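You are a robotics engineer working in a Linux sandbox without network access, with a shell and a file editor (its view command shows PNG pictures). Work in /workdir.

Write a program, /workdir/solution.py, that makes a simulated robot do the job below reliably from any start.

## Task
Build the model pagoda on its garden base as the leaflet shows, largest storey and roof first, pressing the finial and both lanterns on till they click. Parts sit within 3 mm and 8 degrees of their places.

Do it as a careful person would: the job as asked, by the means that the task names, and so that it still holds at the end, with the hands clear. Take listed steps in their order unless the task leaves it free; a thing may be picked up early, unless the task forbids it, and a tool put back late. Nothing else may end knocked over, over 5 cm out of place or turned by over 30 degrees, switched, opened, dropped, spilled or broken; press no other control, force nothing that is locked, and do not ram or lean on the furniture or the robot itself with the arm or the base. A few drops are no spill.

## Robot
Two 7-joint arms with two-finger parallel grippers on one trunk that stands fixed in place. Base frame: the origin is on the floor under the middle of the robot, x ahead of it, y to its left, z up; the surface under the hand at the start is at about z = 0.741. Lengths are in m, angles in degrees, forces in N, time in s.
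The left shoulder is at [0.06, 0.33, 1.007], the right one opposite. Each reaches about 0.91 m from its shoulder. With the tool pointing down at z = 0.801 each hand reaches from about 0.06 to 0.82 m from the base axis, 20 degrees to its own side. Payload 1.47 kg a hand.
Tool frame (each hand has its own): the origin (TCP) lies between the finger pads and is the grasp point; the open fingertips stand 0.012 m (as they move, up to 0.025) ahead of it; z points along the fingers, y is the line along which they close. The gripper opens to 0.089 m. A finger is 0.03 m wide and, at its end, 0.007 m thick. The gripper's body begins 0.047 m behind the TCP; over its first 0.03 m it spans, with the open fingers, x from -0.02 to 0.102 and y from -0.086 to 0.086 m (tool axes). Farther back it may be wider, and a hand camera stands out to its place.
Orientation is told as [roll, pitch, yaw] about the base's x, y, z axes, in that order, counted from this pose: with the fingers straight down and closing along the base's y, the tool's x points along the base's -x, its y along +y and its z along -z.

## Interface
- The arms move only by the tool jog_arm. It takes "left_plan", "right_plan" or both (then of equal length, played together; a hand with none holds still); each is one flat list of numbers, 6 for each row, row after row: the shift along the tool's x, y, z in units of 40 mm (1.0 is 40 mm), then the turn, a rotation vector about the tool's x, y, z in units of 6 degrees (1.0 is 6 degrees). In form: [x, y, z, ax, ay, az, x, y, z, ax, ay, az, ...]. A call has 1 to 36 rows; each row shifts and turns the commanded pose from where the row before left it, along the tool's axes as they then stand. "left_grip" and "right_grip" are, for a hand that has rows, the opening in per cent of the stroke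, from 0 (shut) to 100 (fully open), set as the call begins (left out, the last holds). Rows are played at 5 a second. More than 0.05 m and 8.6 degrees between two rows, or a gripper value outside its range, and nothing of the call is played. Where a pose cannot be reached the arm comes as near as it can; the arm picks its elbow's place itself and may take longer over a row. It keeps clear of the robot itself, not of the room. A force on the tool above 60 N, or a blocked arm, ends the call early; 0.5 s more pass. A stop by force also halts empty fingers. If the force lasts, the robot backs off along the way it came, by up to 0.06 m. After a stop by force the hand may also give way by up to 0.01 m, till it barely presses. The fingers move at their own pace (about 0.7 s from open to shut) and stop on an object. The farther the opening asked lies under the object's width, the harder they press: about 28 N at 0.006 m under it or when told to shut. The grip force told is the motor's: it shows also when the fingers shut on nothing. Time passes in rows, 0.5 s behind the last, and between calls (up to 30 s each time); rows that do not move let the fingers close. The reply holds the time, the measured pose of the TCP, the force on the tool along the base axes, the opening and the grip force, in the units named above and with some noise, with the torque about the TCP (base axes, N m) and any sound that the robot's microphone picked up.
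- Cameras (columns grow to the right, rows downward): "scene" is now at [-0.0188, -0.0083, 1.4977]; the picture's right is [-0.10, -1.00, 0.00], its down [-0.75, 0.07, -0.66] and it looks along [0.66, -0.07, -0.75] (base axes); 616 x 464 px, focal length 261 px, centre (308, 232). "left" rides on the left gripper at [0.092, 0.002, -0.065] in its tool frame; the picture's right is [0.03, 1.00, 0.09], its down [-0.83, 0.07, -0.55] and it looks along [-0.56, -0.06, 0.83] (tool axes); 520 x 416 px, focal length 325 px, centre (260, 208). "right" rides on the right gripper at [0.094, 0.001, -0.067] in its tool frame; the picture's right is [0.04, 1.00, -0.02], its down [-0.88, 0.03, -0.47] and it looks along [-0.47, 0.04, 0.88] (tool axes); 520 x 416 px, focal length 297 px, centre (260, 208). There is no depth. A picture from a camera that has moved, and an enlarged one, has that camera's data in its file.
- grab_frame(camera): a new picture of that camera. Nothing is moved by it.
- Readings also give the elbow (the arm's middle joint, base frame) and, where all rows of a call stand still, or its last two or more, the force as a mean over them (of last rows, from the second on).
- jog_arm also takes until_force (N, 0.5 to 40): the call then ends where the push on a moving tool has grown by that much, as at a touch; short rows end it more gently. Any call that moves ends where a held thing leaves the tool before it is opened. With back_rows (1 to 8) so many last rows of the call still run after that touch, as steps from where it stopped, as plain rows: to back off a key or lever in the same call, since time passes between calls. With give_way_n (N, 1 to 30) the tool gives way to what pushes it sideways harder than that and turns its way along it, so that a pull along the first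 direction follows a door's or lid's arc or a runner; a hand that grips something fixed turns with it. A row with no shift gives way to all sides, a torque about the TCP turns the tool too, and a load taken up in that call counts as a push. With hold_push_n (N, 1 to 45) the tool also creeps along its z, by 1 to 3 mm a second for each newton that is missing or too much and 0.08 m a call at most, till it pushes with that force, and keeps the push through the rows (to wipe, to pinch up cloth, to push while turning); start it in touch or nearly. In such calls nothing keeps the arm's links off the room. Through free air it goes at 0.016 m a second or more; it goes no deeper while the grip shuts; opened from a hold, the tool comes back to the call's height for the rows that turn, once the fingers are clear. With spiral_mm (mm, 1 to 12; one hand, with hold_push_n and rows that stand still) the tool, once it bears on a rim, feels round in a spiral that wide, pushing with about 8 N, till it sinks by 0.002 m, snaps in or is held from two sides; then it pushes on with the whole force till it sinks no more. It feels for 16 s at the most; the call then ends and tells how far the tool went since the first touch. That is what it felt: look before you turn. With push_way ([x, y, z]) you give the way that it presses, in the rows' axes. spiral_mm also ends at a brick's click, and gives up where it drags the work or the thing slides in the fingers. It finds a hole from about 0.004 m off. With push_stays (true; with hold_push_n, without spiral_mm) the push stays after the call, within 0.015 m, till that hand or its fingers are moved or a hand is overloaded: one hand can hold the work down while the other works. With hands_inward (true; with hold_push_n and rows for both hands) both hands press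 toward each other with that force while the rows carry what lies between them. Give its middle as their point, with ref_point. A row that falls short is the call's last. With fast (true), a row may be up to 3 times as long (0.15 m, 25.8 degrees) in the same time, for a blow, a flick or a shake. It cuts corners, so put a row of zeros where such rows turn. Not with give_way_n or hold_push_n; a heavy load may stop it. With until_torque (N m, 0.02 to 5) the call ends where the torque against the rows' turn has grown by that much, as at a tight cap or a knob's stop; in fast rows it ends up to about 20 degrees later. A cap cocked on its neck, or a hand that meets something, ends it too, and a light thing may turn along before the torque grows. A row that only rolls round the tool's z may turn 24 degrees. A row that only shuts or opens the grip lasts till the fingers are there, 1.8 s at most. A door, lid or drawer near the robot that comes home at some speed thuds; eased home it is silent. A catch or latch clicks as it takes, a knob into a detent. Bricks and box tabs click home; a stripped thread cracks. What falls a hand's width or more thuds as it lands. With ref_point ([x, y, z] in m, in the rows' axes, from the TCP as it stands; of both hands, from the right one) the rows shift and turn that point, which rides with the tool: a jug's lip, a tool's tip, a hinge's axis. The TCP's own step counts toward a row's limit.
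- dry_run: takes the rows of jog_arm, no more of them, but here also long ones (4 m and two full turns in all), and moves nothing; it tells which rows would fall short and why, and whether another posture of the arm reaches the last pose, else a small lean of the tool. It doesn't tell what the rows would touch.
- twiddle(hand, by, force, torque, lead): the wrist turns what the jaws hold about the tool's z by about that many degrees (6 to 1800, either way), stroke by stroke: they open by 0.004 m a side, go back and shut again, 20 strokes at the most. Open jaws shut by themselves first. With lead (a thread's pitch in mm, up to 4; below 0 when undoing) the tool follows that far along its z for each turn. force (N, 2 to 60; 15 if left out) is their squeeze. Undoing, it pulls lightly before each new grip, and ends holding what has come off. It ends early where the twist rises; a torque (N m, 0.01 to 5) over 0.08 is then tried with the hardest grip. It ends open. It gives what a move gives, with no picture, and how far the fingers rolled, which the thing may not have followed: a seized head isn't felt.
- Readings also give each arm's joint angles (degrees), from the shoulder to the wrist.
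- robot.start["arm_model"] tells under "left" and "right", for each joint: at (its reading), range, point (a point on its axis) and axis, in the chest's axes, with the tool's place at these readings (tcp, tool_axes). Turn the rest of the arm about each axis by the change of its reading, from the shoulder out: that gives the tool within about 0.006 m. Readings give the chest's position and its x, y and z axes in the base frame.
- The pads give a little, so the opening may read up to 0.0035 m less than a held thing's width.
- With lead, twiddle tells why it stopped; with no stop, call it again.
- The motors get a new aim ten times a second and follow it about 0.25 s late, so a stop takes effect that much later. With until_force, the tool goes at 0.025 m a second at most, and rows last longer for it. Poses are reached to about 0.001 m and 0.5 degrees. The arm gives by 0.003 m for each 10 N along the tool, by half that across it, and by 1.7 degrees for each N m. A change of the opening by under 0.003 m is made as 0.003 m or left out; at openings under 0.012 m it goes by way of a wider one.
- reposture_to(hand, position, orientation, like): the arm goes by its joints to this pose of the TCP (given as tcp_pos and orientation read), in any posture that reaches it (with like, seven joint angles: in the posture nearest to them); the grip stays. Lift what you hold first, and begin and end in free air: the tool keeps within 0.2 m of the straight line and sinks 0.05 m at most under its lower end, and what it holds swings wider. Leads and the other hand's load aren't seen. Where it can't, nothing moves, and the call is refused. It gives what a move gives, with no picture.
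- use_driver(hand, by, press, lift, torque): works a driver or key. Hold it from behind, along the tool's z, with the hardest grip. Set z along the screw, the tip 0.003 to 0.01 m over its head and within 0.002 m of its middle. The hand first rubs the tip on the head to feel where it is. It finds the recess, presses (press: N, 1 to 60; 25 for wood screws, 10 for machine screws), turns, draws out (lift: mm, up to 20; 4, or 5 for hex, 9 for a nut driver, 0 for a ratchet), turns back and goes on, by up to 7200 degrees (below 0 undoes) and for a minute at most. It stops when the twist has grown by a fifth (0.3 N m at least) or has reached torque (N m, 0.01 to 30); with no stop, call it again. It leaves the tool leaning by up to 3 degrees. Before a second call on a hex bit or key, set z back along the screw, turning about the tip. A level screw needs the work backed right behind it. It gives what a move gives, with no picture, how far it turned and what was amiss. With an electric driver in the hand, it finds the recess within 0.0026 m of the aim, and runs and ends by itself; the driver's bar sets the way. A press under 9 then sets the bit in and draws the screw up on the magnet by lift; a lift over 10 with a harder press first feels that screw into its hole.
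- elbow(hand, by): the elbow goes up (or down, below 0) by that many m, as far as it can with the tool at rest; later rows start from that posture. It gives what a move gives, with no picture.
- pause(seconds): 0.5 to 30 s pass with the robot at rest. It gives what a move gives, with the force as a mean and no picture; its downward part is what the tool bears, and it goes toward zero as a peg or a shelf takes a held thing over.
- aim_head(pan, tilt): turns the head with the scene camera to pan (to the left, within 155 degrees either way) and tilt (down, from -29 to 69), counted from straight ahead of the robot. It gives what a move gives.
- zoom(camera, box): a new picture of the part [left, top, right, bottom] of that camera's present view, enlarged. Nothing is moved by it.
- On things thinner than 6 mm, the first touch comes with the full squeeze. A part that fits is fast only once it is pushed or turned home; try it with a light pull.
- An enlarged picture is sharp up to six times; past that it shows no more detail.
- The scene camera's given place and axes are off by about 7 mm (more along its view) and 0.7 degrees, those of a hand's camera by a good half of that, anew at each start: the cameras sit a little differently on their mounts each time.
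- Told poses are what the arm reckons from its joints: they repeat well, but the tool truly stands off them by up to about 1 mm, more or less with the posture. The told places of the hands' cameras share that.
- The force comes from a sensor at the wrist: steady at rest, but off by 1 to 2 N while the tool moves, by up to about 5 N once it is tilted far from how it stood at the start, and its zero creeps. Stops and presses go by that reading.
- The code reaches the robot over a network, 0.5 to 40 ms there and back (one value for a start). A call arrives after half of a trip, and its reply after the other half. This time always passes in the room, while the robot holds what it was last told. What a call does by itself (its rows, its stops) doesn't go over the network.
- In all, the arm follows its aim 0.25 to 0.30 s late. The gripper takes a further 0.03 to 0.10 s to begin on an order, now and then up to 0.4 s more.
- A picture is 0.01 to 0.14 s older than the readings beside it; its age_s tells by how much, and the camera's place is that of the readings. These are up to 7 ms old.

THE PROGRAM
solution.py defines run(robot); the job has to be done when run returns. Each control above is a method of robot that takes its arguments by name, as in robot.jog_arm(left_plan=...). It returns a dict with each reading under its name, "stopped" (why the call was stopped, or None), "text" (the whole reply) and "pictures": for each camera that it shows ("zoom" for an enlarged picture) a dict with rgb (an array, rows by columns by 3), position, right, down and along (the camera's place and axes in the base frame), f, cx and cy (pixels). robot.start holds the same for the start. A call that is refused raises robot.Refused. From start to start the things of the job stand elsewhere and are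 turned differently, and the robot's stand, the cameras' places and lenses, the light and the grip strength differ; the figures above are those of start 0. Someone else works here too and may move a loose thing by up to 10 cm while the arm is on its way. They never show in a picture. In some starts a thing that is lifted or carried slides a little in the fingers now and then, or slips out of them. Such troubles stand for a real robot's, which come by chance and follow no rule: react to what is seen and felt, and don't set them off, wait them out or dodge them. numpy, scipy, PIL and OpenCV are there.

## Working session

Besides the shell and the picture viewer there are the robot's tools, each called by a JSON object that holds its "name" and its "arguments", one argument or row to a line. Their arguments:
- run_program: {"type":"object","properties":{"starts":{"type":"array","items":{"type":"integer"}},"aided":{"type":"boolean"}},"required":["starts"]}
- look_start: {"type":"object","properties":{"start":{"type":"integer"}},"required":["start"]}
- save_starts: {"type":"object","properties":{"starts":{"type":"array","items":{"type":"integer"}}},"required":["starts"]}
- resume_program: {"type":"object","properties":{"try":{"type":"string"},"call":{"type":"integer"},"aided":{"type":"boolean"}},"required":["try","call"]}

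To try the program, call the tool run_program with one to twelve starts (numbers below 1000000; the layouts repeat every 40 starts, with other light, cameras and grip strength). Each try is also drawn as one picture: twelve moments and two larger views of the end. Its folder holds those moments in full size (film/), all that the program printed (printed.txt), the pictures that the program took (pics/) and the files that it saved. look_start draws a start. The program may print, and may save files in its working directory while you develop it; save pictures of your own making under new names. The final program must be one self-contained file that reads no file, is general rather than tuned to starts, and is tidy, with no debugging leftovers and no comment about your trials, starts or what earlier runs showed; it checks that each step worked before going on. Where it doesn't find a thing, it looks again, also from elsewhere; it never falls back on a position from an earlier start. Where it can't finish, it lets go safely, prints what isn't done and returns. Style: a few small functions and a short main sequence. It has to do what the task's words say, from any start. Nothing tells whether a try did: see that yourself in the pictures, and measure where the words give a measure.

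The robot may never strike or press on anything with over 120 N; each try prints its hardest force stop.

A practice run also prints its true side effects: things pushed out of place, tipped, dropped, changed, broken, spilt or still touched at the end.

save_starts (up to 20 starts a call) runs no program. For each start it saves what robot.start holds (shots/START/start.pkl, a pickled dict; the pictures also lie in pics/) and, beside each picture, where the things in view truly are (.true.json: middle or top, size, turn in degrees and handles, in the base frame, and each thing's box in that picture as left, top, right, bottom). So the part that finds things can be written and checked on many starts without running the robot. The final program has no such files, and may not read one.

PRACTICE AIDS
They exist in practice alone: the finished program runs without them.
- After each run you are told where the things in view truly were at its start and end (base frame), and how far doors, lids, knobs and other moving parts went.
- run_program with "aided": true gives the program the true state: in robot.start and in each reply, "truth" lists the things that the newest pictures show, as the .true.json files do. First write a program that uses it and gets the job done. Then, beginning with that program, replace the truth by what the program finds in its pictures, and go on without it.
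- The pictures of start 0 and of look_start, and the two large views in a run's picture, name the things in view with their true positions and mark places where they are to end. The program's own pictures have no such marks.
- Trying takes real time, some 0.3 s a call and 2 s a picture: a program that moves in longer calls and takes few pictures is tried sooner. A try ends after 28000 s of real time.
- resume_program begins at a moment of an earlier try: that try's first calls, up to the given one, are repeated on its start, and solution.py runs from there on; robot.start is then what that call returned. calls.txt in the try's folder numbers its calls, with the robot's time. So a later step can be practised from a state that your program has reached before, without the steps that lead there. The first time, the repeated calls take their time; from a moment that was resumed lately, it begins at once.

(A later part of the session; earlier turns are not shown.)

```bash
cd /workdir && cat src/j_act.py
```

```text
# ---------------------------------------------------------------- taking, fitting and letting go

TOUCH = 3       # N


def opening(rig, part, tool, width):
    """How wide the fingers have room to open round a part."""
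    gaps, fixed = np.array([7, 5, 3.5, 2.5]) * MM, rig.obstacles([part])
    costs = [min(crowding(tool[None], width, gap, fixed)[0], 99 + gap / MM) + MM / gap for gap in gaps]
    return width + 2 * gaps[np.argmin(costs)]


def backed_off(tool, distance):
    """The tool's pose after rising as steeply as it can with its fingers sliding along what lies between them."""
    return frame(unit(UP - tool[2, 1] * tool[:3, 1]) * distance) @ tool


def holding(move):
    return -3.5 * MM < move.arm.reading("width") - move.width < 1.5 * MM


def check_grip(move):
    if not holding(move):
        raise Trouble(f"the fingers do not hold the {move.part.name} as they should")


def approach(rig, move, width):
    """Brings the opened fingers down round the part, after a last look with the hand's own camera."""
    arm, part = move.arm, move.part
    arm.other.travel(arm.other.home)
    arm.grip(width)
    rise = part.points()[:, 2].max() - (part.pose @ move.tool)[2, 3] + 2 * HOVER
    arm.travel(backed_off(part.pose @ move.tool, rise))
    whole, (focus, radius) = arm.camera.whole(), part.handle()
    views = [arm.camera.close_up(whole, focus, radius + 8 * MM)]
    score = settle(rig, part, views, (1.5, 1.5, 1, 0.1, 0.1, 0.3))
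    DBG('  hover', score, part.pose, arm.pose)
    SNAP('hover', views, [part], rig)
    if score < ABSENT:
        raise Trouble(f"the {part.name} is no longer where it was")
    tool = part.pose @ move.tool
    arm.follow([backed_off(tool, height) for height in np.r_[rise - 5 * MM:0:-2.5 * MM, 0]], until_force=TOUCH)
    DBG('  down', untwist(inverse(tool) @ arm.pose) * 1000)
    if apart(arm.pose, tool)[0] > 1.8 * MM:
        arm.slide(backed_off(arm.pose, rise), 5 * MM)
        raise Trouble(f"the fingers met something on their way to the {part.name}")


def take(rig, move):
    """Grips the part and lifts it."""
    arm, part = move.arm, move.part
    approach(rig, move, opening(rig, part, part.pose @ move.tool, move.width))
    arm.grip(max(0, move.width - 7 * MM))
    arm.load, arm.hold = part, inverse(arm.pose) @ part.pose
    DBG('  gripped', move.width * 1000, arm.reading("width") * 1000, arm.reading("grasp_force"), arm.reading("contact_force"))
    check_grip(move)
    arm.slide(shift(z=2 * HOVER) @ arm.pose, 5 * MM, until_force=4 * TOUCH)
    check_grip(move)


def tool_at(move, height):
    """The tool's pose with the held part so far above its place."""
    return move.place.pose(height) @ inverse(move.arm.hold)


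def height_of(move):
    return move.part.pose[2, 3] - move.place.pose()[2, 3]


def meeting(move):
    """Points round the mouth of a place and on the end of the part that goes to it."""
    part, mouth = move.part, move.place.pose(move.place.entry)
    end = part.mesh.points[part.mesh.points[:, 2] < 45 * MM]
    return np.r_[apply(shift(z=-8 * MM) @ mouth, end), apply(shift(z=max(0, height_of(move) - move.place.entry)) @ mouth, end)]


def look_on(move, points, eyes):
    """Takes the free hand to where its camera sees the points across these eyes' lines of sight, if it can."""
    arm, place = move.arm, move.place
    sweep = np.concatenate([shift(z=rise) @ arm.boxes() for rise in np.linspace(-height_of(move), HOVER, 4)])
    with contextlib.suppress(Trouble):
        vantage(arm.other, points, [move.part, place.support, place.guide], points.mean(0) - eyes, sweep)


def glance(arms, focus, radius):
    """A close-up and a whole view from each of these hands' cameras."""
    wholes = [arm.camera.whole() for arm in arms]
    return [(arm.camera.close_up(whole, focus, radius), whole) for arm, whole in zip(arms, wholes)]


def watch(rig, move, points):
    """Looks at the part with the hands' cameras, and trues its pose against what it is to sit on."""
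    arm, part, place = move.arm, move.part, move.place
    focus, radius = (points.min(0) + points.max(0)) / 2, np.ptp(points, axis=0).max() / 2 + 15 * MM
    pairs = glance([arm.other] * arm.other.faces(focus), focus, radius)
    if part.long and arm.load:
        look_on(move, points, [arm.eye, arm.other.eye])
        pairs += glance([arm.other], focus, radius)
    else:
        pairs += glance([arm], focus, radius)
    views = [view for pair in pairs for view in pair[:1 + part.long]]
    pivot, spreads = (arm.pose, (2, 0.5, 2, 1.5, 4, 1.5)) if arm.load else (frame(part.centre()), (1.5, 1.5, 2, 3, 3, 3))
    before = part.pose
    score = track(rig, part, views, pivot, spreads)
    near = [thing for thing in (rig.base, *rig.built) if np.linalg.norm(thing.centre() - focus) < radius + thing.radius]
    freedoms = [(thing, thing.pose, (0.1, 0.1, 0.3, 0.1, 0.1, 0.1) if thing.long and not arm.load else (0.001,) * 6)
                for thing in near] + [(part, pivot, spreads)]
    views = fit(freedoms, views, rig.things)
    if arm.load:
        arm.hold = inverse(arm.pose) @ part.pose
    DBG('  watch', score, 'off', untwist(inverse(place.pose(place.entry if arm.load else 0)) @ part.pose) * np.repeat([1000, 57.3], 3), 'moved', untwist(inverse(pivot) @ part.pose @ inverse(before) @ pivot) * np.repeat([1000, 57.3], 3), 'support', [certainty(thing, views, rig.things) for thing in near], 'tip' if place.guide else '', place.guide.top() * 1000 if place.guide else '')
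    SNAP('watch', views, [f[0] for f in freedoms], rig)
    return score


def line_up(rig, move):
    """Brings the held part just over the mouth of its place, by sight."""
    arm, place = move.arm, move.place
    for _ in range(4):
        check_grip(move)
        if watch(rig, move, meeting(move)) < ABSENT:
            raise Trouble(f"the {move.part.name} is not to be seen between the fingers")
        if np.all(np.less(apart(arm.aim @ arm.hold, place.pose(place.entry + 5 * MM)), (1.5 * MM, 1.5))):
            return
        arm.slide(tool_at(move, place.entry + 17 * MM), 5 * MM, until_force=TOUCH)
        arm.slide(tool_at(move, place.entry + 5 * MM), 3 * MM, until_force=TOUCH)
    raise Trouble(f"the {move.part.name} cannot be lined up with its place")


def lower(move):
    """Lowers the held part into its place, slowly at the mouth and at the end; where it catches, tries a hair aside."""
    arm, place = move.arm, move.place
    hair = (1.2 if move.part.long else 0.5) * MM
    for aside in (shift(), shift(hair), shift(-hair / 2, 0.9 * hair), shift(-hair / 2, -0.9 * hair)):
        heights = [height_of(move)]
        while heights[-1] > place.drop:
            midway = place.drop + 6 * MM < heights[-1] < place.entry - 12 * MM
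            heights.append(max(place.drop, heights[-1] - (3 if midway else 1) * MM))
        stopped = arm.follow([aside @ tool_at(move, height) for height in heights], until_force=1.3 * TOUCH)
        DBG('  lower', bool(stopped), untwist(inverse(place.pose(height_of(move))) @ move.part.pose)[:2] * 1000, height_of(move) * 1000, arm.reading("contact_force"))
        check_grip(move)
        if height_of(move) < place.drop + 1.3 * MM:
            return True
        arm.slide(shift(z=3 * MM) @ arm.pose)
    return False


def put(rig, move):
    """Carries the held part to its place and sets it in."""
    arm, part, place = move.arm, move.part, move.place
    arm.travel(tool_at(move, place.entry + HOVER))
    check_grip(move)
    if place.support is not rig.mat:
        look_on(move, meeting(move), [arm.eye])
    for _ in range(3):
        line_up(rig, move)
        if lower(move):
            return
        arm.slide(shift(z=place.entry + 8 * MM - height_of(move)) @ arm.pose, 5 * MM)
    raise Trouble(f"the {part.name} does not go in")


def let_go(rig, move):
    """Opens the fingers and draws them up and away."""
    arm, part = move.arm, move.part
    arm.load = None
    arm.grip(opening(rig, part, arm.pose, max(move.width, arm.reading("width"))))
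    arm.slide(backed_off(arm.pose, part.points()[:, 2].max() - arm.pose[2, 3] + 1.5 * HOVER), 6 * MM)


def press(rig, part):
    """Presses straight down on a part's point, harder and harder, till it clicks."""
    move = plan_press(rig, part)
    arm, pushed, seen = move.arm, np.zeros(3), part.pose
    approach(rig, move, move.width)
    part.pose, straight, rest = seen, arm.pose[:3, 3], arm.reading("contact_force")
    while not rig.clicked and (force := arm.reading("contact_force") - rest)[2] < 43 and pushed[2] > -0.06:
        drift = straight - arm.pose[:3, 3]
        DBG('  press', drift * 1000, force)
        if drift[2] > 10 * MM:
            break
        step = np.r_[(drift + 0.25 * MM * force)[:2], -2 * MM]
        arm.slide(frame(step) @ arm.aim)
        pushed += step
    arm.slide(frame(-pushed) @ arm.aim, 4 * MM)
    arm.slide(shift(z=HOVER) @ arm.pose, 4 * MM)
    if not rig.clicked:
        raise Trouble(f"the {part.name} does not click")


def seated(part, place):
    """Whether the part sits in its place."""
    off = inverse(place.pose()) @ part.pose
    turned = part.shape.period != ROUND and abs(wrap(bearing(off[:3, 0]), part.shape.period)) > 5
    return np.linalg.norm(apply(off, part.middle) - part.middle) < 2.2 * MM and angle(off[:3, 2], UP) < 3 and not turned


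def put_back(rig, move, origin):
    """Sets what the fingers still hold down where it came from; a part that has left them has to be found anew."""
    arm, tool = move.arm, origin @ move.tool
    if arm.reading("width") < max(move.width - 5.5 * MM, 1.5 * MM):
        let_go(rig, move)
        move.part.pose = None
        return
    if apart(arm.pose, tool)[0] > 2 * HOVER:
        if np.linalg.norm((move.part.pose - move.place.pose())[:2, 3]) < HOVER:
            arm.slide(shift(z=max(0, move.place.entry + HOVER - height_of(move))) @ arm.pose, 5 * MM)
        arm.travel(shift(z=2 * HOVER) @ tool)
    arm.slide(tool, 2 * MM, until_force=TOUCH)
    let_go(rig, move)
    move.part.pose = origin


def carry_out(rig, move):
    """Makes a move, and looks how the part then lies."""
    DBG('move', move.part.name, move.arm.hand, move.cost, 'tool', move.tool, 'to', move.place.pose())
    origin = move.part.pose
    try:
        take(rig, move)
        put(rig, move)
    except Trouble:
        DBG('mishap', __import__('sys').exc_info()[1], move.arm.reading("width") * 1000, move.part.pose)
        if move.arm.load:
            put_back(rig, move, origin)
        raise
    let_go(rig, move)
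    move.part.pose = shift(z=-height_of(move)) @ move.part.pose
    focus, radius = move.part.handle()
    if watch(rig, move, focus + np.array([[-0.8], [0.8]]) * radius) < ABSENT:
        raise Trouble(f"the {move.part.name} did not stay where it was put")


def mount(rig, part, place):
    """Gets one part to its place, trying anew after any mishap."""
    rig.clicked = False
    for _ in range(8):
        try:
            survey(rig)
            if part.pose is None:
                raise Trouble(f"the {part.name} is not to be found")
            known = len(rig.loose())
            inspect(rig, part)
            if len(rig.loose()) < known:
                continue
            if not seated(part, place):
                carry_out(rig, plan(rig, part, place))
            if seated(part, place):
                if place.clicks and not rig.clicked:
                    press(rig, part)
                return rig.built.append(part)
        except Trouble as trouble:
            DBG('TROUBLE', trouble)
            if "to be found" in str(trouble):
                raise
    raise Trouble(f"the {part.name} could not be fitted")


def run(robot):
    rig = Rig(robot)
    get_ready(rig)
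    for part, place in places(rig).items():
        mount(rig, part, place)
```

```bash
cd /workdir && cat src/e_robot.py src/d_kinematics.py
```

```text
# ---------------------------------------------------------------- the robot

def camera_pose(picture):
    axes = np.c_[picture["right"], picture["down"], picture["along"]]
    return frame(picture["position"], Rotation.from_matrix(axes).as_matrix())


class Rig:
    """The robot with its latest readings, and the things known to be round it."""

    def __init__(self, robot):
        self.robot, self.readings, self.moved, self.clicked = robot, dict(robot.start), 0.0, False
        self.base = self.mat = self.holder = None
        self.things, self.parts, self.built, self.doubted = [], [], [], []
        self.arms = [Arm(self, hand) for hand in HANDS]
        self.head = Camera(self, "scene")

    def call(self, control, **arguments):
        try:
            reply = getattr(self.robot, control)(**arguments)
        except self.robot.Refused as refusal:
            raise Trouble(f"{control} was refused: {refusal}") from None
        self.readings.update(reply)
        heard = str(reply.get("heard"))
        self.clicked = (self.clicked or "snap" in heard or "click" in heard) and "pop" not in heard
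        if control == "reposture_to":
            self.moved = reply["t"]
        for arm in self.arms:
            if arm.load:
                arm.load.pose = arm.pose @ arm.hold
        return reply

    def loose(self):
        return [part for part in self.parts if part.pose is not None and part not in self.built]

    def standing(self):
        return [self.base, self.holder, *self.built, *self.loose()]

    def obstacles(self, without=()):
        boxes = [thing.pose @ thing.boxes for thing in self.things if thing.pose is not None and thing not in without]
        return np.concatenate(boxes if self.built or self.loose() else boxes + [self.base.pose @ unexplored()])


class Camera:
    def __init__(self, rig, name):
        self.rig, self.name, self.correction = rig, name, np.eye(4)
        self.green, self.grey_by_green = np.array([60, 100, 85]), np.array([2.2, 1.42, 1.6])
        self.first = rig.readings["pictures"][name]
        self.size = np.array(np.shape(self.first["rgb"])[1::-1])

    def view(self, picture):
        covers = box_faces(np.concatenate([arm.boxes() for arm in self.rig.arms]))
        return View(np.asarray(picture["rgb"], np.uint8), camera_pose(picture) @ self.correction, picture["f"],
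                    np.array([picture["cx"], picture["cy"]]) - 0.5, self.green * self.grey_by_green, covers)

    def enlarged(self, whole, corner, size):
        """An enlarged picture, with its colours brought into line with the whole view's."""
        left, top, right, bottom = (int(v) for v in np.round(np.r_[corner, corner + size]))
        picture = self.rig.call("zoom", camera=self.name, box=[left, top, right, bottom])["pictures"]["zoom"]
        gain = (whole.rgb[top:bottom, left:right].mean((0, 1)) + 1) / (np.mean(picture["rgb"], (0, 1)) + 1)
        return {**picture, "rgb": np.minimum(picture["rgb"] * gain, 255)}

    def whole(self):
        if self.rig.readings["t"] < self.rig.moved + 0.4:
            self.rig.call("pause", seconds=0.5)
        picture = self.rig.call("grab_frame", camera=self.name)["pictures"][self.name]
        rgb = np.asarray(picture["rgb"])[::4, ::4]
        if greenish(rgb).mean() > 0.03:
            self.green = np.median(rgb[greenish(rgb)], 0) + 1
        return self.view(picture)

    def doubled(self):
        """The whole view, put together from four enlarged quarters."""
        whole, half = self.whole(), self.size / 2
        rows = [[self.enlarged(whole, half * (u, v), half) for u in (0, 1)] for v in (0, 1)]
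        return self.view({**rows[0][0], "rgb": np.vstack([np.hstack([p["rgb"] for p in row]) for row in rows])})

    def close_up(self, whole, point, radius):
        """An enlarged view of what the present whole view shows within a radius of the point."""
        size = self.size * np.clip(2.2 * radius / whole.pixel_size(point) / self.size[1], 1 / 6, 1)
        return self.view(self.enlarged(whole, np.clip(whole.project(point) - size / 2, 0, self.size - size), size))


class Arm:
    def __init__(self, rig, hand):
        self.rig, self.hand, self.camera = rig, hand, Camera(rig, hand)
        chest = frame(rig.readings["chest position"], np.array(rig.readings["chest axes"]).T)
        self.kinematics = Kinematics(rig.readings["arm_model"][hand], chest)
        self.side = np.sign(self.kinematics.points[0, 1])
        self.home = frame(self.kinematics.points[0] + (0.3, 0.07 * self.side, 0.1)) @ attitude(0)
        self.home_posture = self.kinematics.solve([self.home])[0][0]
        self.mount = inverse(self.pose) @ camera_pose(self.camera.first)
        self.aim, self.load, self.hold = self.pose, None, None

    def reading(self, name):
        return np.array(self.rig.readings[f"{self.hand}_{name}"])

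    @property
    def pose(self):
        axes = Rotation.from_euler("xyz", self.reading("orientation"), degrees=True).as_matrix()
        return frame(self.reading("tcp_pos"), axes) @ turn("y", 180)

    @property
    def eye(self):
        return (self.pose @ self.mount)[:3, 3]

    @property
    def other(self):
        return next(arm for arm in self.rig.arms if arm is not self)

    def outward(self, point):
        return bearing(point - self.kinematics.points[0])

    def carried_boxes(self):
        boxes = hand_boxes(self.reading("width"))
        return np.concatenate([boxes, self.hold @ self.load.boxes]) if self.load else boxes

    def boxes(self):
        links = self.kinematics.link_boxes([self.reading("joint angles")])[0][0]
        return np.concatenate([links, self.pose @ hand_boxes(self.reading("width"))])

    def gaps(self, postures, keep_off=()):
        """For each posture, the gap between each obstacle and the arm with its load; and the tool's pose."""
        links, tools = self.kinematics.link_boxes(postures)
        moving = np.concatenate([links, tools[:, None] @ self.carried_boxes()], 1)
        return np.c_[clearances(moving, self.rig.obstacles([self.load]), 35 * MM),
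                     clearances(moving, np.array([*self.other.boxes(), *keep_off]), 55 * MM) - 20 * MM], tools

    def effort(self, poses, fixed):
        """How awkward it is to reach each pose, with the other arm at home; infinite if it cannot be done."""
        postures, reached = self.kinematics.solve(poses)
        links, tools = self.kinematics.link_boxes(postures)
        parked = self.other.kinematics.link_boxes([self.other.home_posture])[0][0]
        reached &= (self.kinematics.room(postures).min(1) > 4) & (clearances(links, fixed).min(1) > 15 * MM)
        reached &= clearances(np.concatenate([links, tools[:, None] @ hand_boxes(0)[-4:]], 1),
                              np.concatenate([parked, self.other.home @ hand_boxes(OPEN)]), 0.05).min(1) > 0.04
        return np.where(reached, self.kinematics.strain(postures), np.inf)

    def route(self, goal, posture):
        """Poses and postures by which the joints can go to the goal without coming near anything."""
        nodes = [(self.pose, self.reading("joint angles")), (goal, posture)]
        for pose, seed in nodes[:2]:
            exits = [shift(-back, 0, up) @ pose for back in (0, 0.1, 0.2) for up in (0.04, 0.1, 0.2, 0.3)]
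            exits += [shift(0, aside, 0.1) @ pose for aside in (-0.12, 0.12)]
            nodes += [node[:2] for node in zip(exits, *self.kinematics.solve(exits, seed)) if node[2]]
        nodes.append((self.home, self.home_posture))
        end_gaps, ends = self.gaps([nodes[0][1], posture])

        def length(a, b):
            return apart(nodes[a][0], nodes[b][0])[0] + 0.003 * np.abs(nodes[a][1] - nodes[b][1]).max()

        @functools.cache
        def leeway(a, b):
            """What share of the wished margin is kept between two nodes; near the ends less is wished."""
            gaps, tools = self.gaps(np.linspace(nodes[a][1], nodes[b][1], 2 + int(length(a, b) / 0.012)))
            away = np.linalg.norm(tools[:, None, :2, 3] - ends[:, :2, 3], axis=2)[..., None]
            margin = min(12 * MM + 0.04 * length(a, b), 34 * MM)
            wished = np.minimum(margin, (end_gaps - 1.5 * MM + 0.15 * away).min(1))
            return (1 + (gaps - wished) / np.maximum(wished, 4 * MM)).min()

        for least in (1, 0.75, 0.5):
            queue, left = [(0.0, 0.0, [0])], set(range(len(nodes)))
            while queue:
                _, cost, path = heapq.heappop(queue)
                if path[-1] in left and (len(path) == 1 or leeway(*path[-2:]) >= least):
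                    if path[-1] == 1:
                        DBG('  tight route', least) if least < 1 else 0
                        return [nodes[k] for k in path[1:]]
                    left.remove(path[-1])
                    for k in left:
                        onward = cost + length(path[-1], k) + 0.05
                        heapq.heappush(queue, (onward + length(k, 1), onward, path + [k]))
        raise Trouble(f"the {self.hand} arm finds no free way")

    def travel(self, goal):
        """Goes to a pose through free air."""
        postures, reached = self.kinematics.solve([goal])
        if not reached[0]:
            raise Trouble(f"the {self.hand} arm cannot reach there")
        if np.any(np.greater(apart(self.pose, goal), (2 * MM, 1))):
            for pose, posture in self.route(goal, postures[0]):
                self.reposture(pose, posture)

    def reposture(self, pose, posture):
        """Goes by the joints, in stages short enough to leave the robot no other posture or path to choose."""
        now = self.reading("joint angles")
        postures = np.linspace(now, posture, 3 + int(np.abs(posture - now).max() / 2.5))
        path = self.kinematics.chain(postures)[2]
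        way = path[:, :3, 3] - path[0, :3, 3]
        swing, sag = np.linalg.norm(np.cross(way, unit(way[-1])), axis=1).max(), min(0, way[-1, 2]) - way[:, 2].min()
        if swing > 0.16 or sag > 0.03 or np.abs(posture - now).max() > (100 if posture[5] > -40 else 38):
            self.reposture(path[len(path) // 2], postures[len(path) // 2])
            return self.reposture(pose, posture)
        angles = Rotation.from_matrix((pose @ turn("y", 180.001))[:3, :3]).as_euler("xyz", degrees=True)
        try:
            stopped = self.rig.call("reposture_to", hand=self.hand, position=pose[:3, 3].tolist(),
                                    orientation=angles.tolist(), like=posture.tolist())["stopped"]
            self.note_aim(pose, stopped)
        except Trouble:
            DBG('refused', self.hand, pose, now, posture, __import__('sys').exc_info()[1])
            stopped = self.follow([*path[1:-1], pose, pose])
        DBG('OTHER POSTURE', now, posture, self.reading("joint angles")) if np.abs(posture - self.reading("joint angles")).max() > 17 else 0
        if np.any(np.greater(apart(self.pose, pose), (5 * MM, 2))) or np.abs(posture - self.reading("joint angles")).max() > 36:
            raise Trouble(f"the {self.hand} arm did not get where it should: {stopped}")

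    def note_aim(self, goal, stopped):
        """Keeps track of the commanded pose, from which the next rows count."""
        self.aim = self.pose if stopped or apart(goal, self.pose)[0] > 2 * MM else goal

    def follow(self, poses, **options):
        """Leads the tool through these poses, one a row; tells why it was stopped, if it was."""
        for k in range(0, len(poses), 36):
            stretch = poses[k:k + 36]
            rows = np.array([untwist(inverse(a) @ b) for a, b in zip([self.aim] + stretch, stretch)])
            options[f"{self.hand}_plan"] = (rows / np.repeat([40 * MM, np.radians(6)], 3)).ravel().tolist()
            stopped = self.rig.call("jog_arm", **options)["stopped"]
            self.note_aim(stretch[-1], stopped)
            if stopped:
                return stopped
        return None

    def slide(self, goal, step=20 * MM, rest=0, **options):
        """Goes straight to a pose in rows of this length, then rests for some rows."""
        distance, degrees = apart(self.aim, goal)
        count = int(np.ceil(max(distance / step, degrees / 4, 1)))
        return self.follow([blend(self.aim, goal, min(1, (k + 1) / count)) for k in range(count + rest)], **options)

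    def grip(self, width):
        self.slide(self.aim, rest=1, **{f"{self.hand}_grip": float(np.clip(width / OPEN * 100, 0, 100))})

    def looking_at(self, point, tool, distance, below=0.0):
        """The pose with these tool axes from which the camera sees the point so far below its picture's middle."""
        return frame(point - apply(tool @ self.mount @ turn("x", -below), UP * distance)) @ tool

    def faces(self, point):
        """Whether the point lies near and in front of the hand's camera."""
        seen = apply(inverse(self.pose @ self.mount), point)
        return bool(0 < seen[2] < 0.45 and np.abs(seen[:2]).max() < 0.75 * seen[2])

    def within_reach(self, poses, keep_off=()):
        """Those of the poses that the arm can take up with room to spare."""
        postures, reached = self.kinematics.solve(poses)
        easy = np.flatnonzero(reached & (self.kinematics.strain(postures) < 0.7))
        return [poses[k] for k in easy[self.gaps(postures, keep_off)[0][easy].min(1) >= 25 * MM]]

    def headroom(self, pose):
        """The narrowest gap on the joints' straight way to a pose."""
        way = np.linspace(self.reading("joint angles"), self.kinematics.solve([pose])[0][0], 8)
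        return self.gaps(way[2:])[0].min()
# ---------------------------------------------------------------- arm kinematics

def attitude(heading, tilt=0.0):
    """Tool axes with the camera's side toward the heading and the fingers leaning that way from straight down."""
    return turn("z", heading) @ turn("y", -tilt) @ turn("x", 180)


class Kinematics:
    """Forward and inverse kinematics of one arm, for many postures at a time (degrees)."""

    def __init__(self, model, chest):
        self.axes = unit(np.array(model["axis"]) @ chest[:3, :3].T)
        self.points = apply(chest, model["point"])
        self.tool = chest @ frame(model["tcp"], Rotation.from_matrix(np.array(model["tool_axes"]).T).as_matrix())
        self.points, self.axes, self.tool = (v[0] for v in self.chain(-np.array([model["at"]])))
        self.sense = np.sign(self.axes[0, 2])
        self.low = np.maximum(np.array(model["range"])[:, 0] + 6, [-110, -70, -75, 32, -100, -86, -180])
        self.high = np.minimum(np.array(model["range"])[:, 1] - 6, [110, 110, 75, 168, 100, 125, 180])

    def chain(self, joints):
        """Places and axes of the joints, and the tool's pose."""
        pose, points, axes = np.tile(np.eye(4), (len(joints), 1, 1)), [], []
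        for axis, point, angles in zip(self.axes, self.points, np.radians(joints).T):
            points.append(pose[:, :3, :3] @ point + pose[:, :3, 3])
            axes.append(pose[:, :3, :3] @ axis)
            step = np.tile(np.eye(4), (len(joints), 1, 1))
            step[:, :3, :3] = Rotation.from_rotvec(angles[:, None] * axis).as_matrix()
            step[:, :3, 3] = point - step[:, :3, :3] @ point
            pose = pose @ step
        return np.stack(points, 1), np.stack(axes, 1), pose @ self.tool

    def easy_posture(self, poses):
        """A posture with the elbow up and the wrist untwisted that roughly suits each pose."""
        reach = poses[:, :3, 3] - 0.25 * poses[:, :3, 2] - self.points[0]
        outward = np.degrees(np.arctan2(reach[:, 1], reach[:, 0]))
        heading = np.degrees(np.arctan2(poses[:, 0, 1], -poses[:, 1, 1]))
        lean = np.degrees(np.arctan2((poses[:, :2, 2] * unit(reach[:, :2])).sum(1), -poses[:, 2, 2]))
        joints = np.tile([0.0, 25, 0, 90, 0, 65, 0], (len(poses), 1))
        joints[:, 0], joints[:, 6] = self.sense * outward, self.sense * wrap(outward - heading)
        joints[:, 5] -= lean
        return joints

    def solve(self, poses, seeds=None):
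        """Postures that reach the poses, and whether each does."""
        poses = np.array(poses)
        wished = self.easy_posture(poses) if seeds is None else np.array(np.broadcast_to(seeds, (len(poses), 7)))
        joints, stiffness = np.clip(wished, self.low, self.high), np.array([0.5, 0, 1, 0, 0.6, 0, 0])
        for pull in [3e-3] * 10 + [3e-4] * 6 + [0] * 8:
            points, axes, tool = self.chain(joints)
            turns = Rotation.from_matrix(poses[:, :3, :3] @ tool[:, :3, :3].transpose(0, 2, 1)).as_rotvec()
            miss = np.c_[poses[:, :3, 3] - tool[:, :3, 3], 0.3 * turns]
            jacobian = np.concatenate([np.cross(axes, tool[:, None, :3, 3] - points), 0.3 * axes], 2)
            normal = jacobian @ jacobian.transpose(0, 2, 1) + np.diag(pull * stiffness + pull / 3 + 2e-5)
            drive = jacobian @ miss[..., None] + (pull * stiffness * np.radians(wished - joints))[..., None]
            step = np.degrees(np.linalg.solve(normal, drive)[..., 0])
            joints = np.clip(joints + step / np.maximum(1, np.abs(step).max(1, keepdims=True) / 25),
                             self.low, self.high)
        return joints, np.linalg.norm(miss, axis=1) < 0.5 * MM

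    def link_boxes(self, joints):
        """Boxes round the upper arm, the elbow and the forearm, and the tool's pose."""
        points, axes, tool = self.chain(joints)
        axes, boxes = axes * np.sign(self.axes.sum(1))[:, None], []
        for at, along, hinge, size in ((2, 2, 3, box(65, 80, (-330, 0))), (3, 4, 3, box((-130, 65), 105, 70)),
                                       (5, 4, 5, box(50, 70, (-342, 45)))):
            pose = np.tile(np.eye(4), (len(tool), 1, 1))
            pose[:, :3] = np.stack([np.cross(axes[:, hinge], axes[:, along]), axes[:, hinge], axes[:, along],
                                    points[:, at]], 2)
            boxes.append(pose @ size)
        return np.stack(boxes, 1), tool

    def room(self, joints):
        """How far each joint is from its limits; the elbow's last degrees hardly add to the reach."""
        return np.minimum(joints - self.low - (0, 0, 0, 9, 0, 0, 0), self.high - joints)

    def strain(self, joints):
        """How awkward postures are: near a joint's limit, or with the wrist twisted."""
        return 0.6 * np.exp(-self.room(joints) / 8).sum(1) + (joints[:, 4] / 130) ** 2 + (joints[:, 6] / 230) ** 2


def fingertips(width):
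    """How far the fingertips stand ahead of the TCP at this opening."""
    return np.sqrt(0.055 ** 2 - (width / 2 - 0.009) ** 2) - 0.03004


def hand_boxes(width):
    """The fingers, gripper, camera and wrist in the tool frame."""
    y, tip = width / 2 / MM, fingertips(width) / MM
    finger = [(15.5, y, y + 7.2, tip - 41, tip), (8.5, y + 7, y + 13.5, tip - 41, tip - 6),
              (15, y + 1, y + 19, tip - 54, tip - 39), (12, y + 13, y + 34, -48, tip - 48),
              (13, y + 28, min(88, y + 50), -75, tip - 57)]
    body = [box(24, 54, (-75, -45)), box(33, 55, (-115, -72)), box(46, 52, (-295, -112)),
            box((-62, -30), 24, (-124, -79)), box((72, 115), 19, (-104, -61)), box((30, 80), 9, (-132, -86))]
    return np.array([box(x, (side * a, side * b), (c, d)) for x, a, b, c, d in finger for side in (-1, 1)] + body)
```

```bash
cd /workdir && cat src/f_setup.py src/g_survey.py src/h_look.py
```

```text
# ---------------------------------------------------------------- finding the work and truing the cameras

DESK_HEIGHT = 0.748
MAT_MIDDLE = -40.5


def plan_view(view, pose, x, y, step):
    """The view's colours on a grid in the x-y plane of a pose, with the grid's points."""
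    grid = np.stack(np.meshgrid(np.arange(*x, step), np.arange(*y, step), [0.0], indexing="ij"), -1)[:, :, 0]
    points = apply(pose, grid)
    pixels = view.project(points)
    return sample(cv2.blur(view.rgb, (3, 3)), pixels) * view.inside(pixels)[..., None], points


def mat_guess(view):
    """The greenest oblong of the mat's size at desk height, and the share of it that is green."""
    best = (0.0, None)
    for yaw in range(-20, 21):
        level = shift(0.55, 0, DESK_HEIGHT) @ turn("z", yaw)
        rgb, points = plan_view(view, level, (-0.4, 0.45), (-0.8, 0.8), 5 * MM)
        share = cv2.blur(cv2.blur(np.float32(greenish(rgb)), (163, 45)), (9, 5))
        if share.max() > best[0]:
            best = (share.max(), frame(points.reshape(-1, 3)[share.argmax()], level[:3, :3]))
    return best


def balance(camera, view, base):
    """Notes how the plinth's grey compares with the mat's green in this camera, unless a shadow lies on either."""
    spots = [(x, y, 24.8) for x in (-20, -15, -10, 10, 15, 20) for y in range(-20, 21, 5)]
    grey = np.median(sample(view.rgb, view.project(apply(base.pose, np.array(spots) * base.mm))), 0)
    if 1.15 < grey[1] / camera.green[1] < 1.8:
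        camera.grey_by_green = (camera.grey_by_green + 2 * grey / camera.green) / 3


def spot_base(base, view, reach, yaws):
    """Where one view shows the garden base near its present pose, and how surely."""
    sight, results = base.centre() - view.pose[:3, 3], []
    for farther in np.arange(-0.12, 0.13, 0.02):
        poses = [frame(sight * farther) @ about(base, turn("z", yaw)) for yaw in yaws]
        results.append(match(base, [view], poses, ball(reach, 1.5 * MM), 1.5 * MM))
    best = []
    for _, pose in sorted(results, key=first)[-3:]:
        found = base.at(pose)
        fit([(found, pose, (10, 10, 10, 0.5, 0.5, 3))], [view])
        best.append((certainty(found, [view]), found.pose))
    return max(best, key=first)


def find_base(rig):
    """The garden base as the head camera sees it."""
    base = Thing("garden base", garden_base())
    for pan in (0, 25, -25):
        rig.call("aim_head", pan=pan, tilt=49)
        whole = rig.head.whole()
        share, mat = mat_guess(whole)
        if share > 0.3:
            base.pose = mat @ shift(-MAT_MIDDLE * MM)
            view = rig.head.close_up(whole, base.centre(), 0.17)
            score, pose = spot_base(base, view, 0.06, range(-6, 7, 2))
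            if score > 0.25:
                balance(rig.head, view, base.at(pose))
                base.pose = frame(view.on_level(view.project(pose[:3, 3]), DESK_HEIGHT)) @ turn("z", bearing(pose[:3, 0]))
                return base, (rig.head, view, pose)
    raise Trouble("the garden base is not to be seen")


def views_of_base(arm, base):
    """Close-ups of the base from five unlike attitudes, each with the pose at which it shows the base."""
    centre, looks, used = base.centre(), [], [arm.pose]
    poses = [arm.looking_at(centre, attitude(arm.outward(centre) + heading, tilt) @ turn("z", roll), distance)
             for distance in (0.21, 0.25, 0.29) for heading in (0, -40, 40) for tilt in (0, 20, 40, 60)
             for roll in (0, -40, 40, -80, 80)]
    poses = arm.within_reach(poses)
    while poses and len(looks) < 5 and len(used) < 8:
        used.append(max(poses, key=lambda pose: round(min(apart(pose, old)[1] for old in used))))
        arm.travel(used[-1])
        view = arm.camera.close_up(arm.camera.whole(), centre, 0.09)
        score, pose = spot_base(base, view, 0.04, (-2, 0, 2))
        DBG('base', arm.hand, used[-1], arm.reading("joint angles"), score, pose)
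        if score > 0.25:
            base = base.at(pose)
            balance(arm.camera, view, base)
            looks.append((arm.camera, view, pose))
    if len(looks) < 4:
        raise Trouble(f"the {arm.hand} camera does not see the garden base well")
    return looks


def calibrate(base, looks):
    """Finds how the cameras truly sit, together with the base's pose and the kit's scale."""
    cameras = list(dict.fromkeys(camera for camera, _, _ in looks))
    eyes, start = [view.pose for _, view, _ in looks], level(looks[-1][2])
    spreads = np.r_[0.05, [0.03] * 3, 0.001, 0.001, 0.05, ([0.005] * 3 + [0.01] * 3) * len(cameras),
                    ([0.0005] * 3 + [0.001] * 3) * len(looks)]

    def arrange(x):
        base.pose = start @ twist(x[1:7])
        for k, camera in enumerate(cameras):
            camera.correction = twist(x[7 + 6 * k:])
        for (camera, view, _), eye, offset in zip(looks, eyes, x[-6 * len(looks):].reshape(-1, 6)):
            view.pose = eye @ camera.correction @ twist(offset)
            view.pose[:3, 3] = base.pose[:3, 3] + (view.pose[:3, 3] - base.pose[:3, 3]) / (1 + x[0])

    x, sightings = np.zeros(len(spreads)), []
    for _, view, pose in looks:
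        base.pose = pose
        sightings.append(Sighting(view, base, (), 0.7 * MM))
    for tolerance in (100, 10, 1):
        x = adjust(arrange, x, spreads, sightings, tolerance)
    for reach in (2.0, 1.5, 1.0, 0.7, 0.5):
        sightings = [Sighting(view, base, (), reach * MM) for _, view, _ in looks]
        x = adjust(arrange, x, spreads, sightings)
    DBG('calib', 1 + x[0], base.pose, x[7:25] * 1000, np.abs(x[25:].reshape(-1, 6)).max(0) * 1000, [s.clear.mean() for s in sightings], [np.median(np.abs(s.misses())) for s in sightings])
    if min(sighting.clear.mean() for sighting in sightings) < 0.3:
        raise Trouble("the cameras do not agree on the garden base")
    return 1 + x[0]


def furnish(rig, pose, scale):
    """Notes the garden base, what stands round it, and its parts, whose places are not known yet."""
    rig.base = Thing("garden base", garden_base(), scale, pose)
    rig.mat = Thing("mat", cutting_mat(), scale, pose @ shift(MAT_MIDDLE * scale * MM))
    rig.holder = Thing("holder", holder(), scale, pose @ shift(36.3 * scale * MM, -387.8 * scale * MM))
    rig.parts = [Thing(name, shape, scale) for name, shape in kit().items()]
    rig.things = [Thing("desk", surroundings(), 1.0, pose), rig.mat, rig.holder, rig.base, *rig.parts]


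def get_ready(rig):
    """Raises both hands, finds the garden base and trues the cameras on it."""
    for arm in rig.arms:
        arm.slide(shift(z=max(0, arm.home[2, 3] - arm.pose[2, 3])) @ arm.pose, 30 * MM)
    for arm in rig.arms:
        arm.reposture(arm.home, arm.home_posture)
    base, *looks = find_base(rig)
    furnish(rig, base.pose, 1.0)
    for arm in rig.arms:
        looks += views_of_base(arm, base)
        arm.travel(arm.home)
    scale = calibrate(base, looks)
    furnish(rig, base.pose, scale)
# ---------------------------------------------------------------- finding the parts

ABSENT, FAINT, SURE = 0.2, 0.26, 0.42      # scores of a match


def on_mat(mat, points, margin=5 * MM):
    return (np.abs(apply(inverse(mat.pose), points))[..., :2] < mat.mesh.high[:2] - margin).all(-1)


def hint(rig, part, views, tried):
    """The spot over which the part's colour stands out most, leaving out what is known or was tried."""
    total, seen, step = 0, 0, 2 * MM
    for view in map(copy.copy, views):
        view.rgb = view.rgb.copy()
        for thing in rig.standing():
            cv2.fillConvexPoly(view.rgb, cv2.convexHull(np.int32(view.project(thing.points()).clip(-9999, 9999))), 0)
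        rgb, points = plan_view(view, rig.base.pose @ shift(z=4 * MM), (-0.205, 0.1), (-0.64, 0.64), step)
        shown, tints = rgb.any(2), hues(view, rgb)[..., :2]
        desk = np.median(np.r_[tints[5:22][shown[5:22]], [(0.25, -0.27)]], 0)
        unlike_desk = 1 - np.exp(-((tints - desk) ** 2).sum(2) / 0.2 ** 2)
        total, seen = total + likeness(view, rgb, [part.shape.colour])[..., 0] * unlike_desk * shown, seen + shown
    spread = 0.3 * min(part.radius, 0.05) / step
    near, along = (cv2.GaussianBlur(total / (seen + 0.5), (0, 0), k * spread, sigmaY=spread) for k in (1, 5))
    contrast = (near - 0.9 * along) * (1.2 + on_mat(rig.mat, points, -5 * MM))
    for spot in tried:
        contrast[np.linalg.norm((points - spot)[..., :2], axis=2) < 0.8 * part.radius] = 0
    return points.reshape(-1, 3)[contrast.argmax()] - UP * 4 * MM


def resting(part, spot, yaw, lean):
    """The pose of a part that rests with its centre over a spot."""
    pose = turn("z", yaw) @ turn("y", lean) @ frame(-part.middle)
    return frame(spot - UP * apply(pose, part.mesh.points)[:, 2].min()) @ pose


def settle(rig, part, views, spreads=(3, 3, 3, 6, 6, 6), without=(), pivot=None):
    """Fits a part to the views and tells how well they bear it out."""
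    others = [thing for thing in rig.things if thing not in without]
    pivot = frame(part.centre()) if pivot is None else pivot
    return certainty(part, fit([(part, pivot, spreads)], views, others), others)


def guess(rig, part, views, spot, without=()):
    """The score and the pose at which the views best show a part resting near a spot."""
    size, shape = min(part.radius / 22, 3 * MM), part.shape
    others, flat = [thing for thing in rig.things if thing not in without], ball(0.85 * part.radius, size)
    offsets = np.concatenate([flat] + [flat[~on_mat(rig.mat, spot + flat)] - UP * drop * MM for drop in (3.5, 7)])
    rough, fine = [], []
    for lean in shape.leans:
        span = 360 if lean else 1 if shape.period == ROUND else shape.period
        for yaws in np.array_split(np.arange(0, span, 200 * size / part.radius), max(1, span // 90)):
            rough.append(match(part, views, [resting(part, spot, yaw, lean) for yaw in yaws], offsets, size, others))
    for rival in (part.at(pose) for score, pose in rough if score > 0.8 * max(rough, key=first)[0]):
        spreads = (3, 3, 0.5, 0.2, 0.2, 6) if on_mat(rig.mat, rival.centre()) else (3, 3, 2, 5, 5, 6)
        fine.append((settle(rig, rival, views, spreads, without), rival.pose))
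    return max(fine, key=first)


def guess_upright_pillar(rig, part, views):
    """The score and the pose at which the views best show both edges of the pillar's shaft, standing up."""
    feet = rig.holder.pose[:3, 3] + ball(0.14, 1.5 * MM)
    points, total, count = feet[:, None] + np.linspace(40, 190, 10)[:, None] * UP * part.mm, 0, 4
    for view in views:
        table = cv2.dilate(edge_strengths(view.tones), np.ones((3, 3)))
        run = view.project(points + UP * MM) - view.project(points)
        way = np.round(np.arctan2(run[..., 0], -run[..., 1]) / np.pi * WAYS).astype(int) % WAYS
        aside = unit(np.cross(UP, points - view.pose[:3, 3])) * part.mesh.high[0]
        pixels = np.round(view.project([points + aside, points - aside])).astype(int)
        inside, (u, v) = view.inside(pixels).all(0), np.moveaxis(pixels.clip(0, view.size - 1), -1, 0)
        total, count = total + (np.sqrt(table[v, u, way].prod(0)) * inside).sum(1), count + inside.sum(1)
    foot = feet[(total / count).argmax()]
    found = part.at(frame(foot - UP * 7 * MM * (not on_mat(rig.mat, foot, 0))))
    return settle(rig, found, views, (2, 2, 1, 0.5, 0.5, 1)), found.pose


def weighed(rig, part, score, pose):
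    """A find, which counts less far from the mat, or where a close look has already failed to show such a part."""
    centre = apply(pose, part.middle)
    doubted = any(old.shape.colour == part.shape.colour and old.radius == part.radius
                  and np.linalg.norm(old.centre() - centre) < 25 * MM for old in rig.doubted)
    return score * (1 if on_mat(rig.mat, centre, -0.07) else 0.8) * (0.75 if doubted else 1), pose, part


def allot(finds):
    """Gives each part its likeliest pose, without putting two in one place; tells the scores."""
    scores = {}
    for score, pose, part in sorted(finds, key=first, reverse=True):
        if part not in scores:
            part.pose = None
            if score > FAINT and all(np.linalg.norm(apply(pose, part.middle) - other.centre())
                                     > 0.35 * (part.radius + other.radius) for other in scores):
                part.pose, scores[part] = pose, score
    return list(scores.values())


def search(rig, parts, views):
    """Looks for these parts in the views, colour by colour."""
    for colour, long in (("slate", 0), ("orange", 0), ("stone", 0), ("gold", 1), ("gold", 0)):
        wanted, tried = [part for part in parts if (part.shape.colour, part.long) == (colour, long)], []
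        finds = [weighed(rig, part, *guess_upright_pillar(rig, part, views)) for part in wanted if long]
        DBG('  pillar', *finds[0][:2]) if finds else 0
        while sum(score > (FAINT if long else SURE) for score in allot(finds)) < len(wanted) > len(tried) - 6:
            tried.append(hint(rig, wanted[-1], views, tried))
            finds += [weighed(rig, part, *guess(rig, part, views, tried[-1], wanted)) for part in wanted]
            DBG('  seek', tried[-1] * 1000, *[(f[2].name, f[1]) for f in [max(finds[-len(wanted):], key=first)]], [f[0] for f in finds[-len(wanted):]])


def overview(arm, spots):
    """Views from high above spots of this arm's half of the mat."""
    mat, views = arm.rig.mat, []
    arm.other.travel(arm.other.home)
    for x, y in spots:
        spot = apply(mat.pose, (x, y * arm.side, 0))
        poses = [arm.looking_at(spot, attitude(bearing(mat.pose[:3, 0]), tilt), distance, -5)
                 for distance in (0.38, 0.42, 0.46, 0.5) for tilt in (40, 50)]
        for pose in arm.within_reach(poses)[:1]:
            arm.travel(pose)
            arm.grip(OPEN)
            views.append(arm.camera.doubled())
    return views


def survey(rig):
    """Looks for the parts whose place is not known, and again from elsewhere while any is missing."""
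    views = []
    for spots in (((0, 0.17), (0, 0.37)), ((-0.08, 0.07), (-0.07, 0.28)), ((0.04, 0.24), (0.02, 0.5))):
        if missing := [part for part in rig.parts if part.pose is None]:
            views += [view for arm in rig.arms for view in overview(arm, spots)]
            search(rig, missing, views)
            SNAP('survey', views[-4:], rig.parts, rig)
            DBG('survey', [part.name for part in missing], 'missing', [part.name for part in missing if part.pose is None])
# ---------------------------------------------------------------- looking closely

def vantage(arm, points, subjects, across=(), keep_off=()):
    """Takes the hand to where its camera sees the points clearly: from above, or across other lines of sight."""
    centre = (points.min(0) + points.max(0)) / 2
    poses = [arm.looking_at(centre, attitude(arm.outward(centre) + heading, tilt) @ turn("z", roll), distance, -8)
             for distance in (0.17, 0.23, 0.3, 0.4) for heading in range(-60, 61, 30) for tilt in range(0, 101, 20)
             for roll in (0, -60, 60)]
    screens = box_faces(np.concatenate([arm.other.boxes()] + [thing.pose @ thing.boxes for thing in arm.rig.standing()
                                                              if thing not in subjects]))

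    def worth(pose):
        eye = pose @ arm.mount
        sight, seen = centre - eye[:3, 3], apply(inverse(eye), points[::1 + len(points) // 60])
        clear = first_hit(apply(inverse(eye), screens), seen / seen[:, 2:])[0] > seen[:, 2] - 8 * MM
        slant = min([min(np.sin(np.radians(angle(sight, line))), 0.94) for line in across] or [-unit(sight)[2] ** 3])
        return (clear.mean() + 0.02) * slant / (np.linalg.norm(sight) + 0.25 + 0.0006 * apart(pose, arm.pose)[1])

    best = sorted(((worth(pose), pose) for pose in arm.within_reach(poses, keep_off)), key=first)[-20:]
    for _, pose in sorted(best, key=lambda one: -one[0] * (0.15 + max(arm.headroom(one[1]), -10 * MM)))[:8]:
        with contextlib.suppress(Trouble):
            return arm.travel(pose)
    raise Trouble(f"the {arm.hand} camera cannot get a view of the {subjects[0].name}")


def share_in_view(rig, thing, view):
    points = thing.points()
    return (view.inside(view.project(points)) & seen_from(view, points, covers_of(view, thing, rig.things), 5 * MM)).mean()


def check_neighbours(rig, part, views):
    """Forgets the place of any loose part near this one that the views should show there but do not."""
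    for other in rig.loose():
        if other is not part and np.linalg.norm((other.centre() - part.centre())[:2]) < 0.17:
            showing = [view for view in views if share_in_view(rig, other, view) > 0.8]
            if showing and (score := settle(rig, other.at(other.pose), showing, (2, 2, 1, 1, 1, 4))) < ABSENT:
                DBG('gone', other.name, score)
                SNAP('gone', showing, [other], rig)
                other.pose = None


def track(rig, part, views, pivot, spreads):
    """Fits a part that may have slid or swung a little about a pivot's y; tells how well the views bear it out."""
    size, sway = min(part.radius / 25, 1.2 * MM), min(4, 0.25 / part.radius)
    poses = [pivot @ turn("y", k * sway) @ inverse(pivot) @ part.pose for k in sorted(range(-5, 6), key=abs)]
    offsets = ball(12 * size, size, spreads[1] * MM)[:, (0, 2, 1)] @ pivot[:3, :3].T
    rival = part.at(match(part, views, poses, offsets, size, rig.things)[1])
    scores = [settle(rig, thing, views, spreads, pivot=pivot) for thing in (part, rival)]
    if scores[1] > scores[0] + 0.04:
        DBG('  jumped', scores)
        part.pose = rival.pose
    return max(scores)


def inspect(rig, part):
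    """Finds just how a loose part lies, from two close views."""
    arm = min(rig.arms, key=lambda arm: np.linalg.norm(arm.home[:3, 3] - part.centre()))
    arm.other.travel(arm.other.home)
    supposed = part.at(part.pose)
    wholes, views, (focus, radius), across = [], [], part.handle(), [part.pose[:3, 2]] * int(part.long)
    for _ in range(2):
        vantage(arm, part.points()[np.linalg.norm(part.points() - focus, axis=1) < radius + MM], [part], across)
        wholes.append(arm.camera.whole())
        views.append(arm.camera.close_up(wholes[-1], focus, radius + 15 * MM))
        across.append(focus - views[-1].pose[:3, 3])
    if part.long:
        score = track(rig, part, views + wholes, frame(focus), (2, 2, 3, 1, 1, 1))
    else:
        rivals = [part, part.at(guess(rig, part, views, np.r_[focus[:2], rig.mat.pose[2, 3]])[1])]
        score, part.pose = max(((settle(rig, rival, views), rival.pose) for rival in rivals), key=first)
    axis = part.pose[:3, 2]
    if part.shape.period == ROUND:
        part.pose = frame(part.pose[:3, 3]) @ turn("z", bearing(axis)) @ turn("y", angle(axis, UP))
    DBG('inspect', part.name, score, part.pose)
    SNAP('inspect', views, [part], rig)
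    check_neighbours(rig, part, wholes)
    if score < FAINT:
        part.pose = None
        rig.doubted.append(supposed)
```

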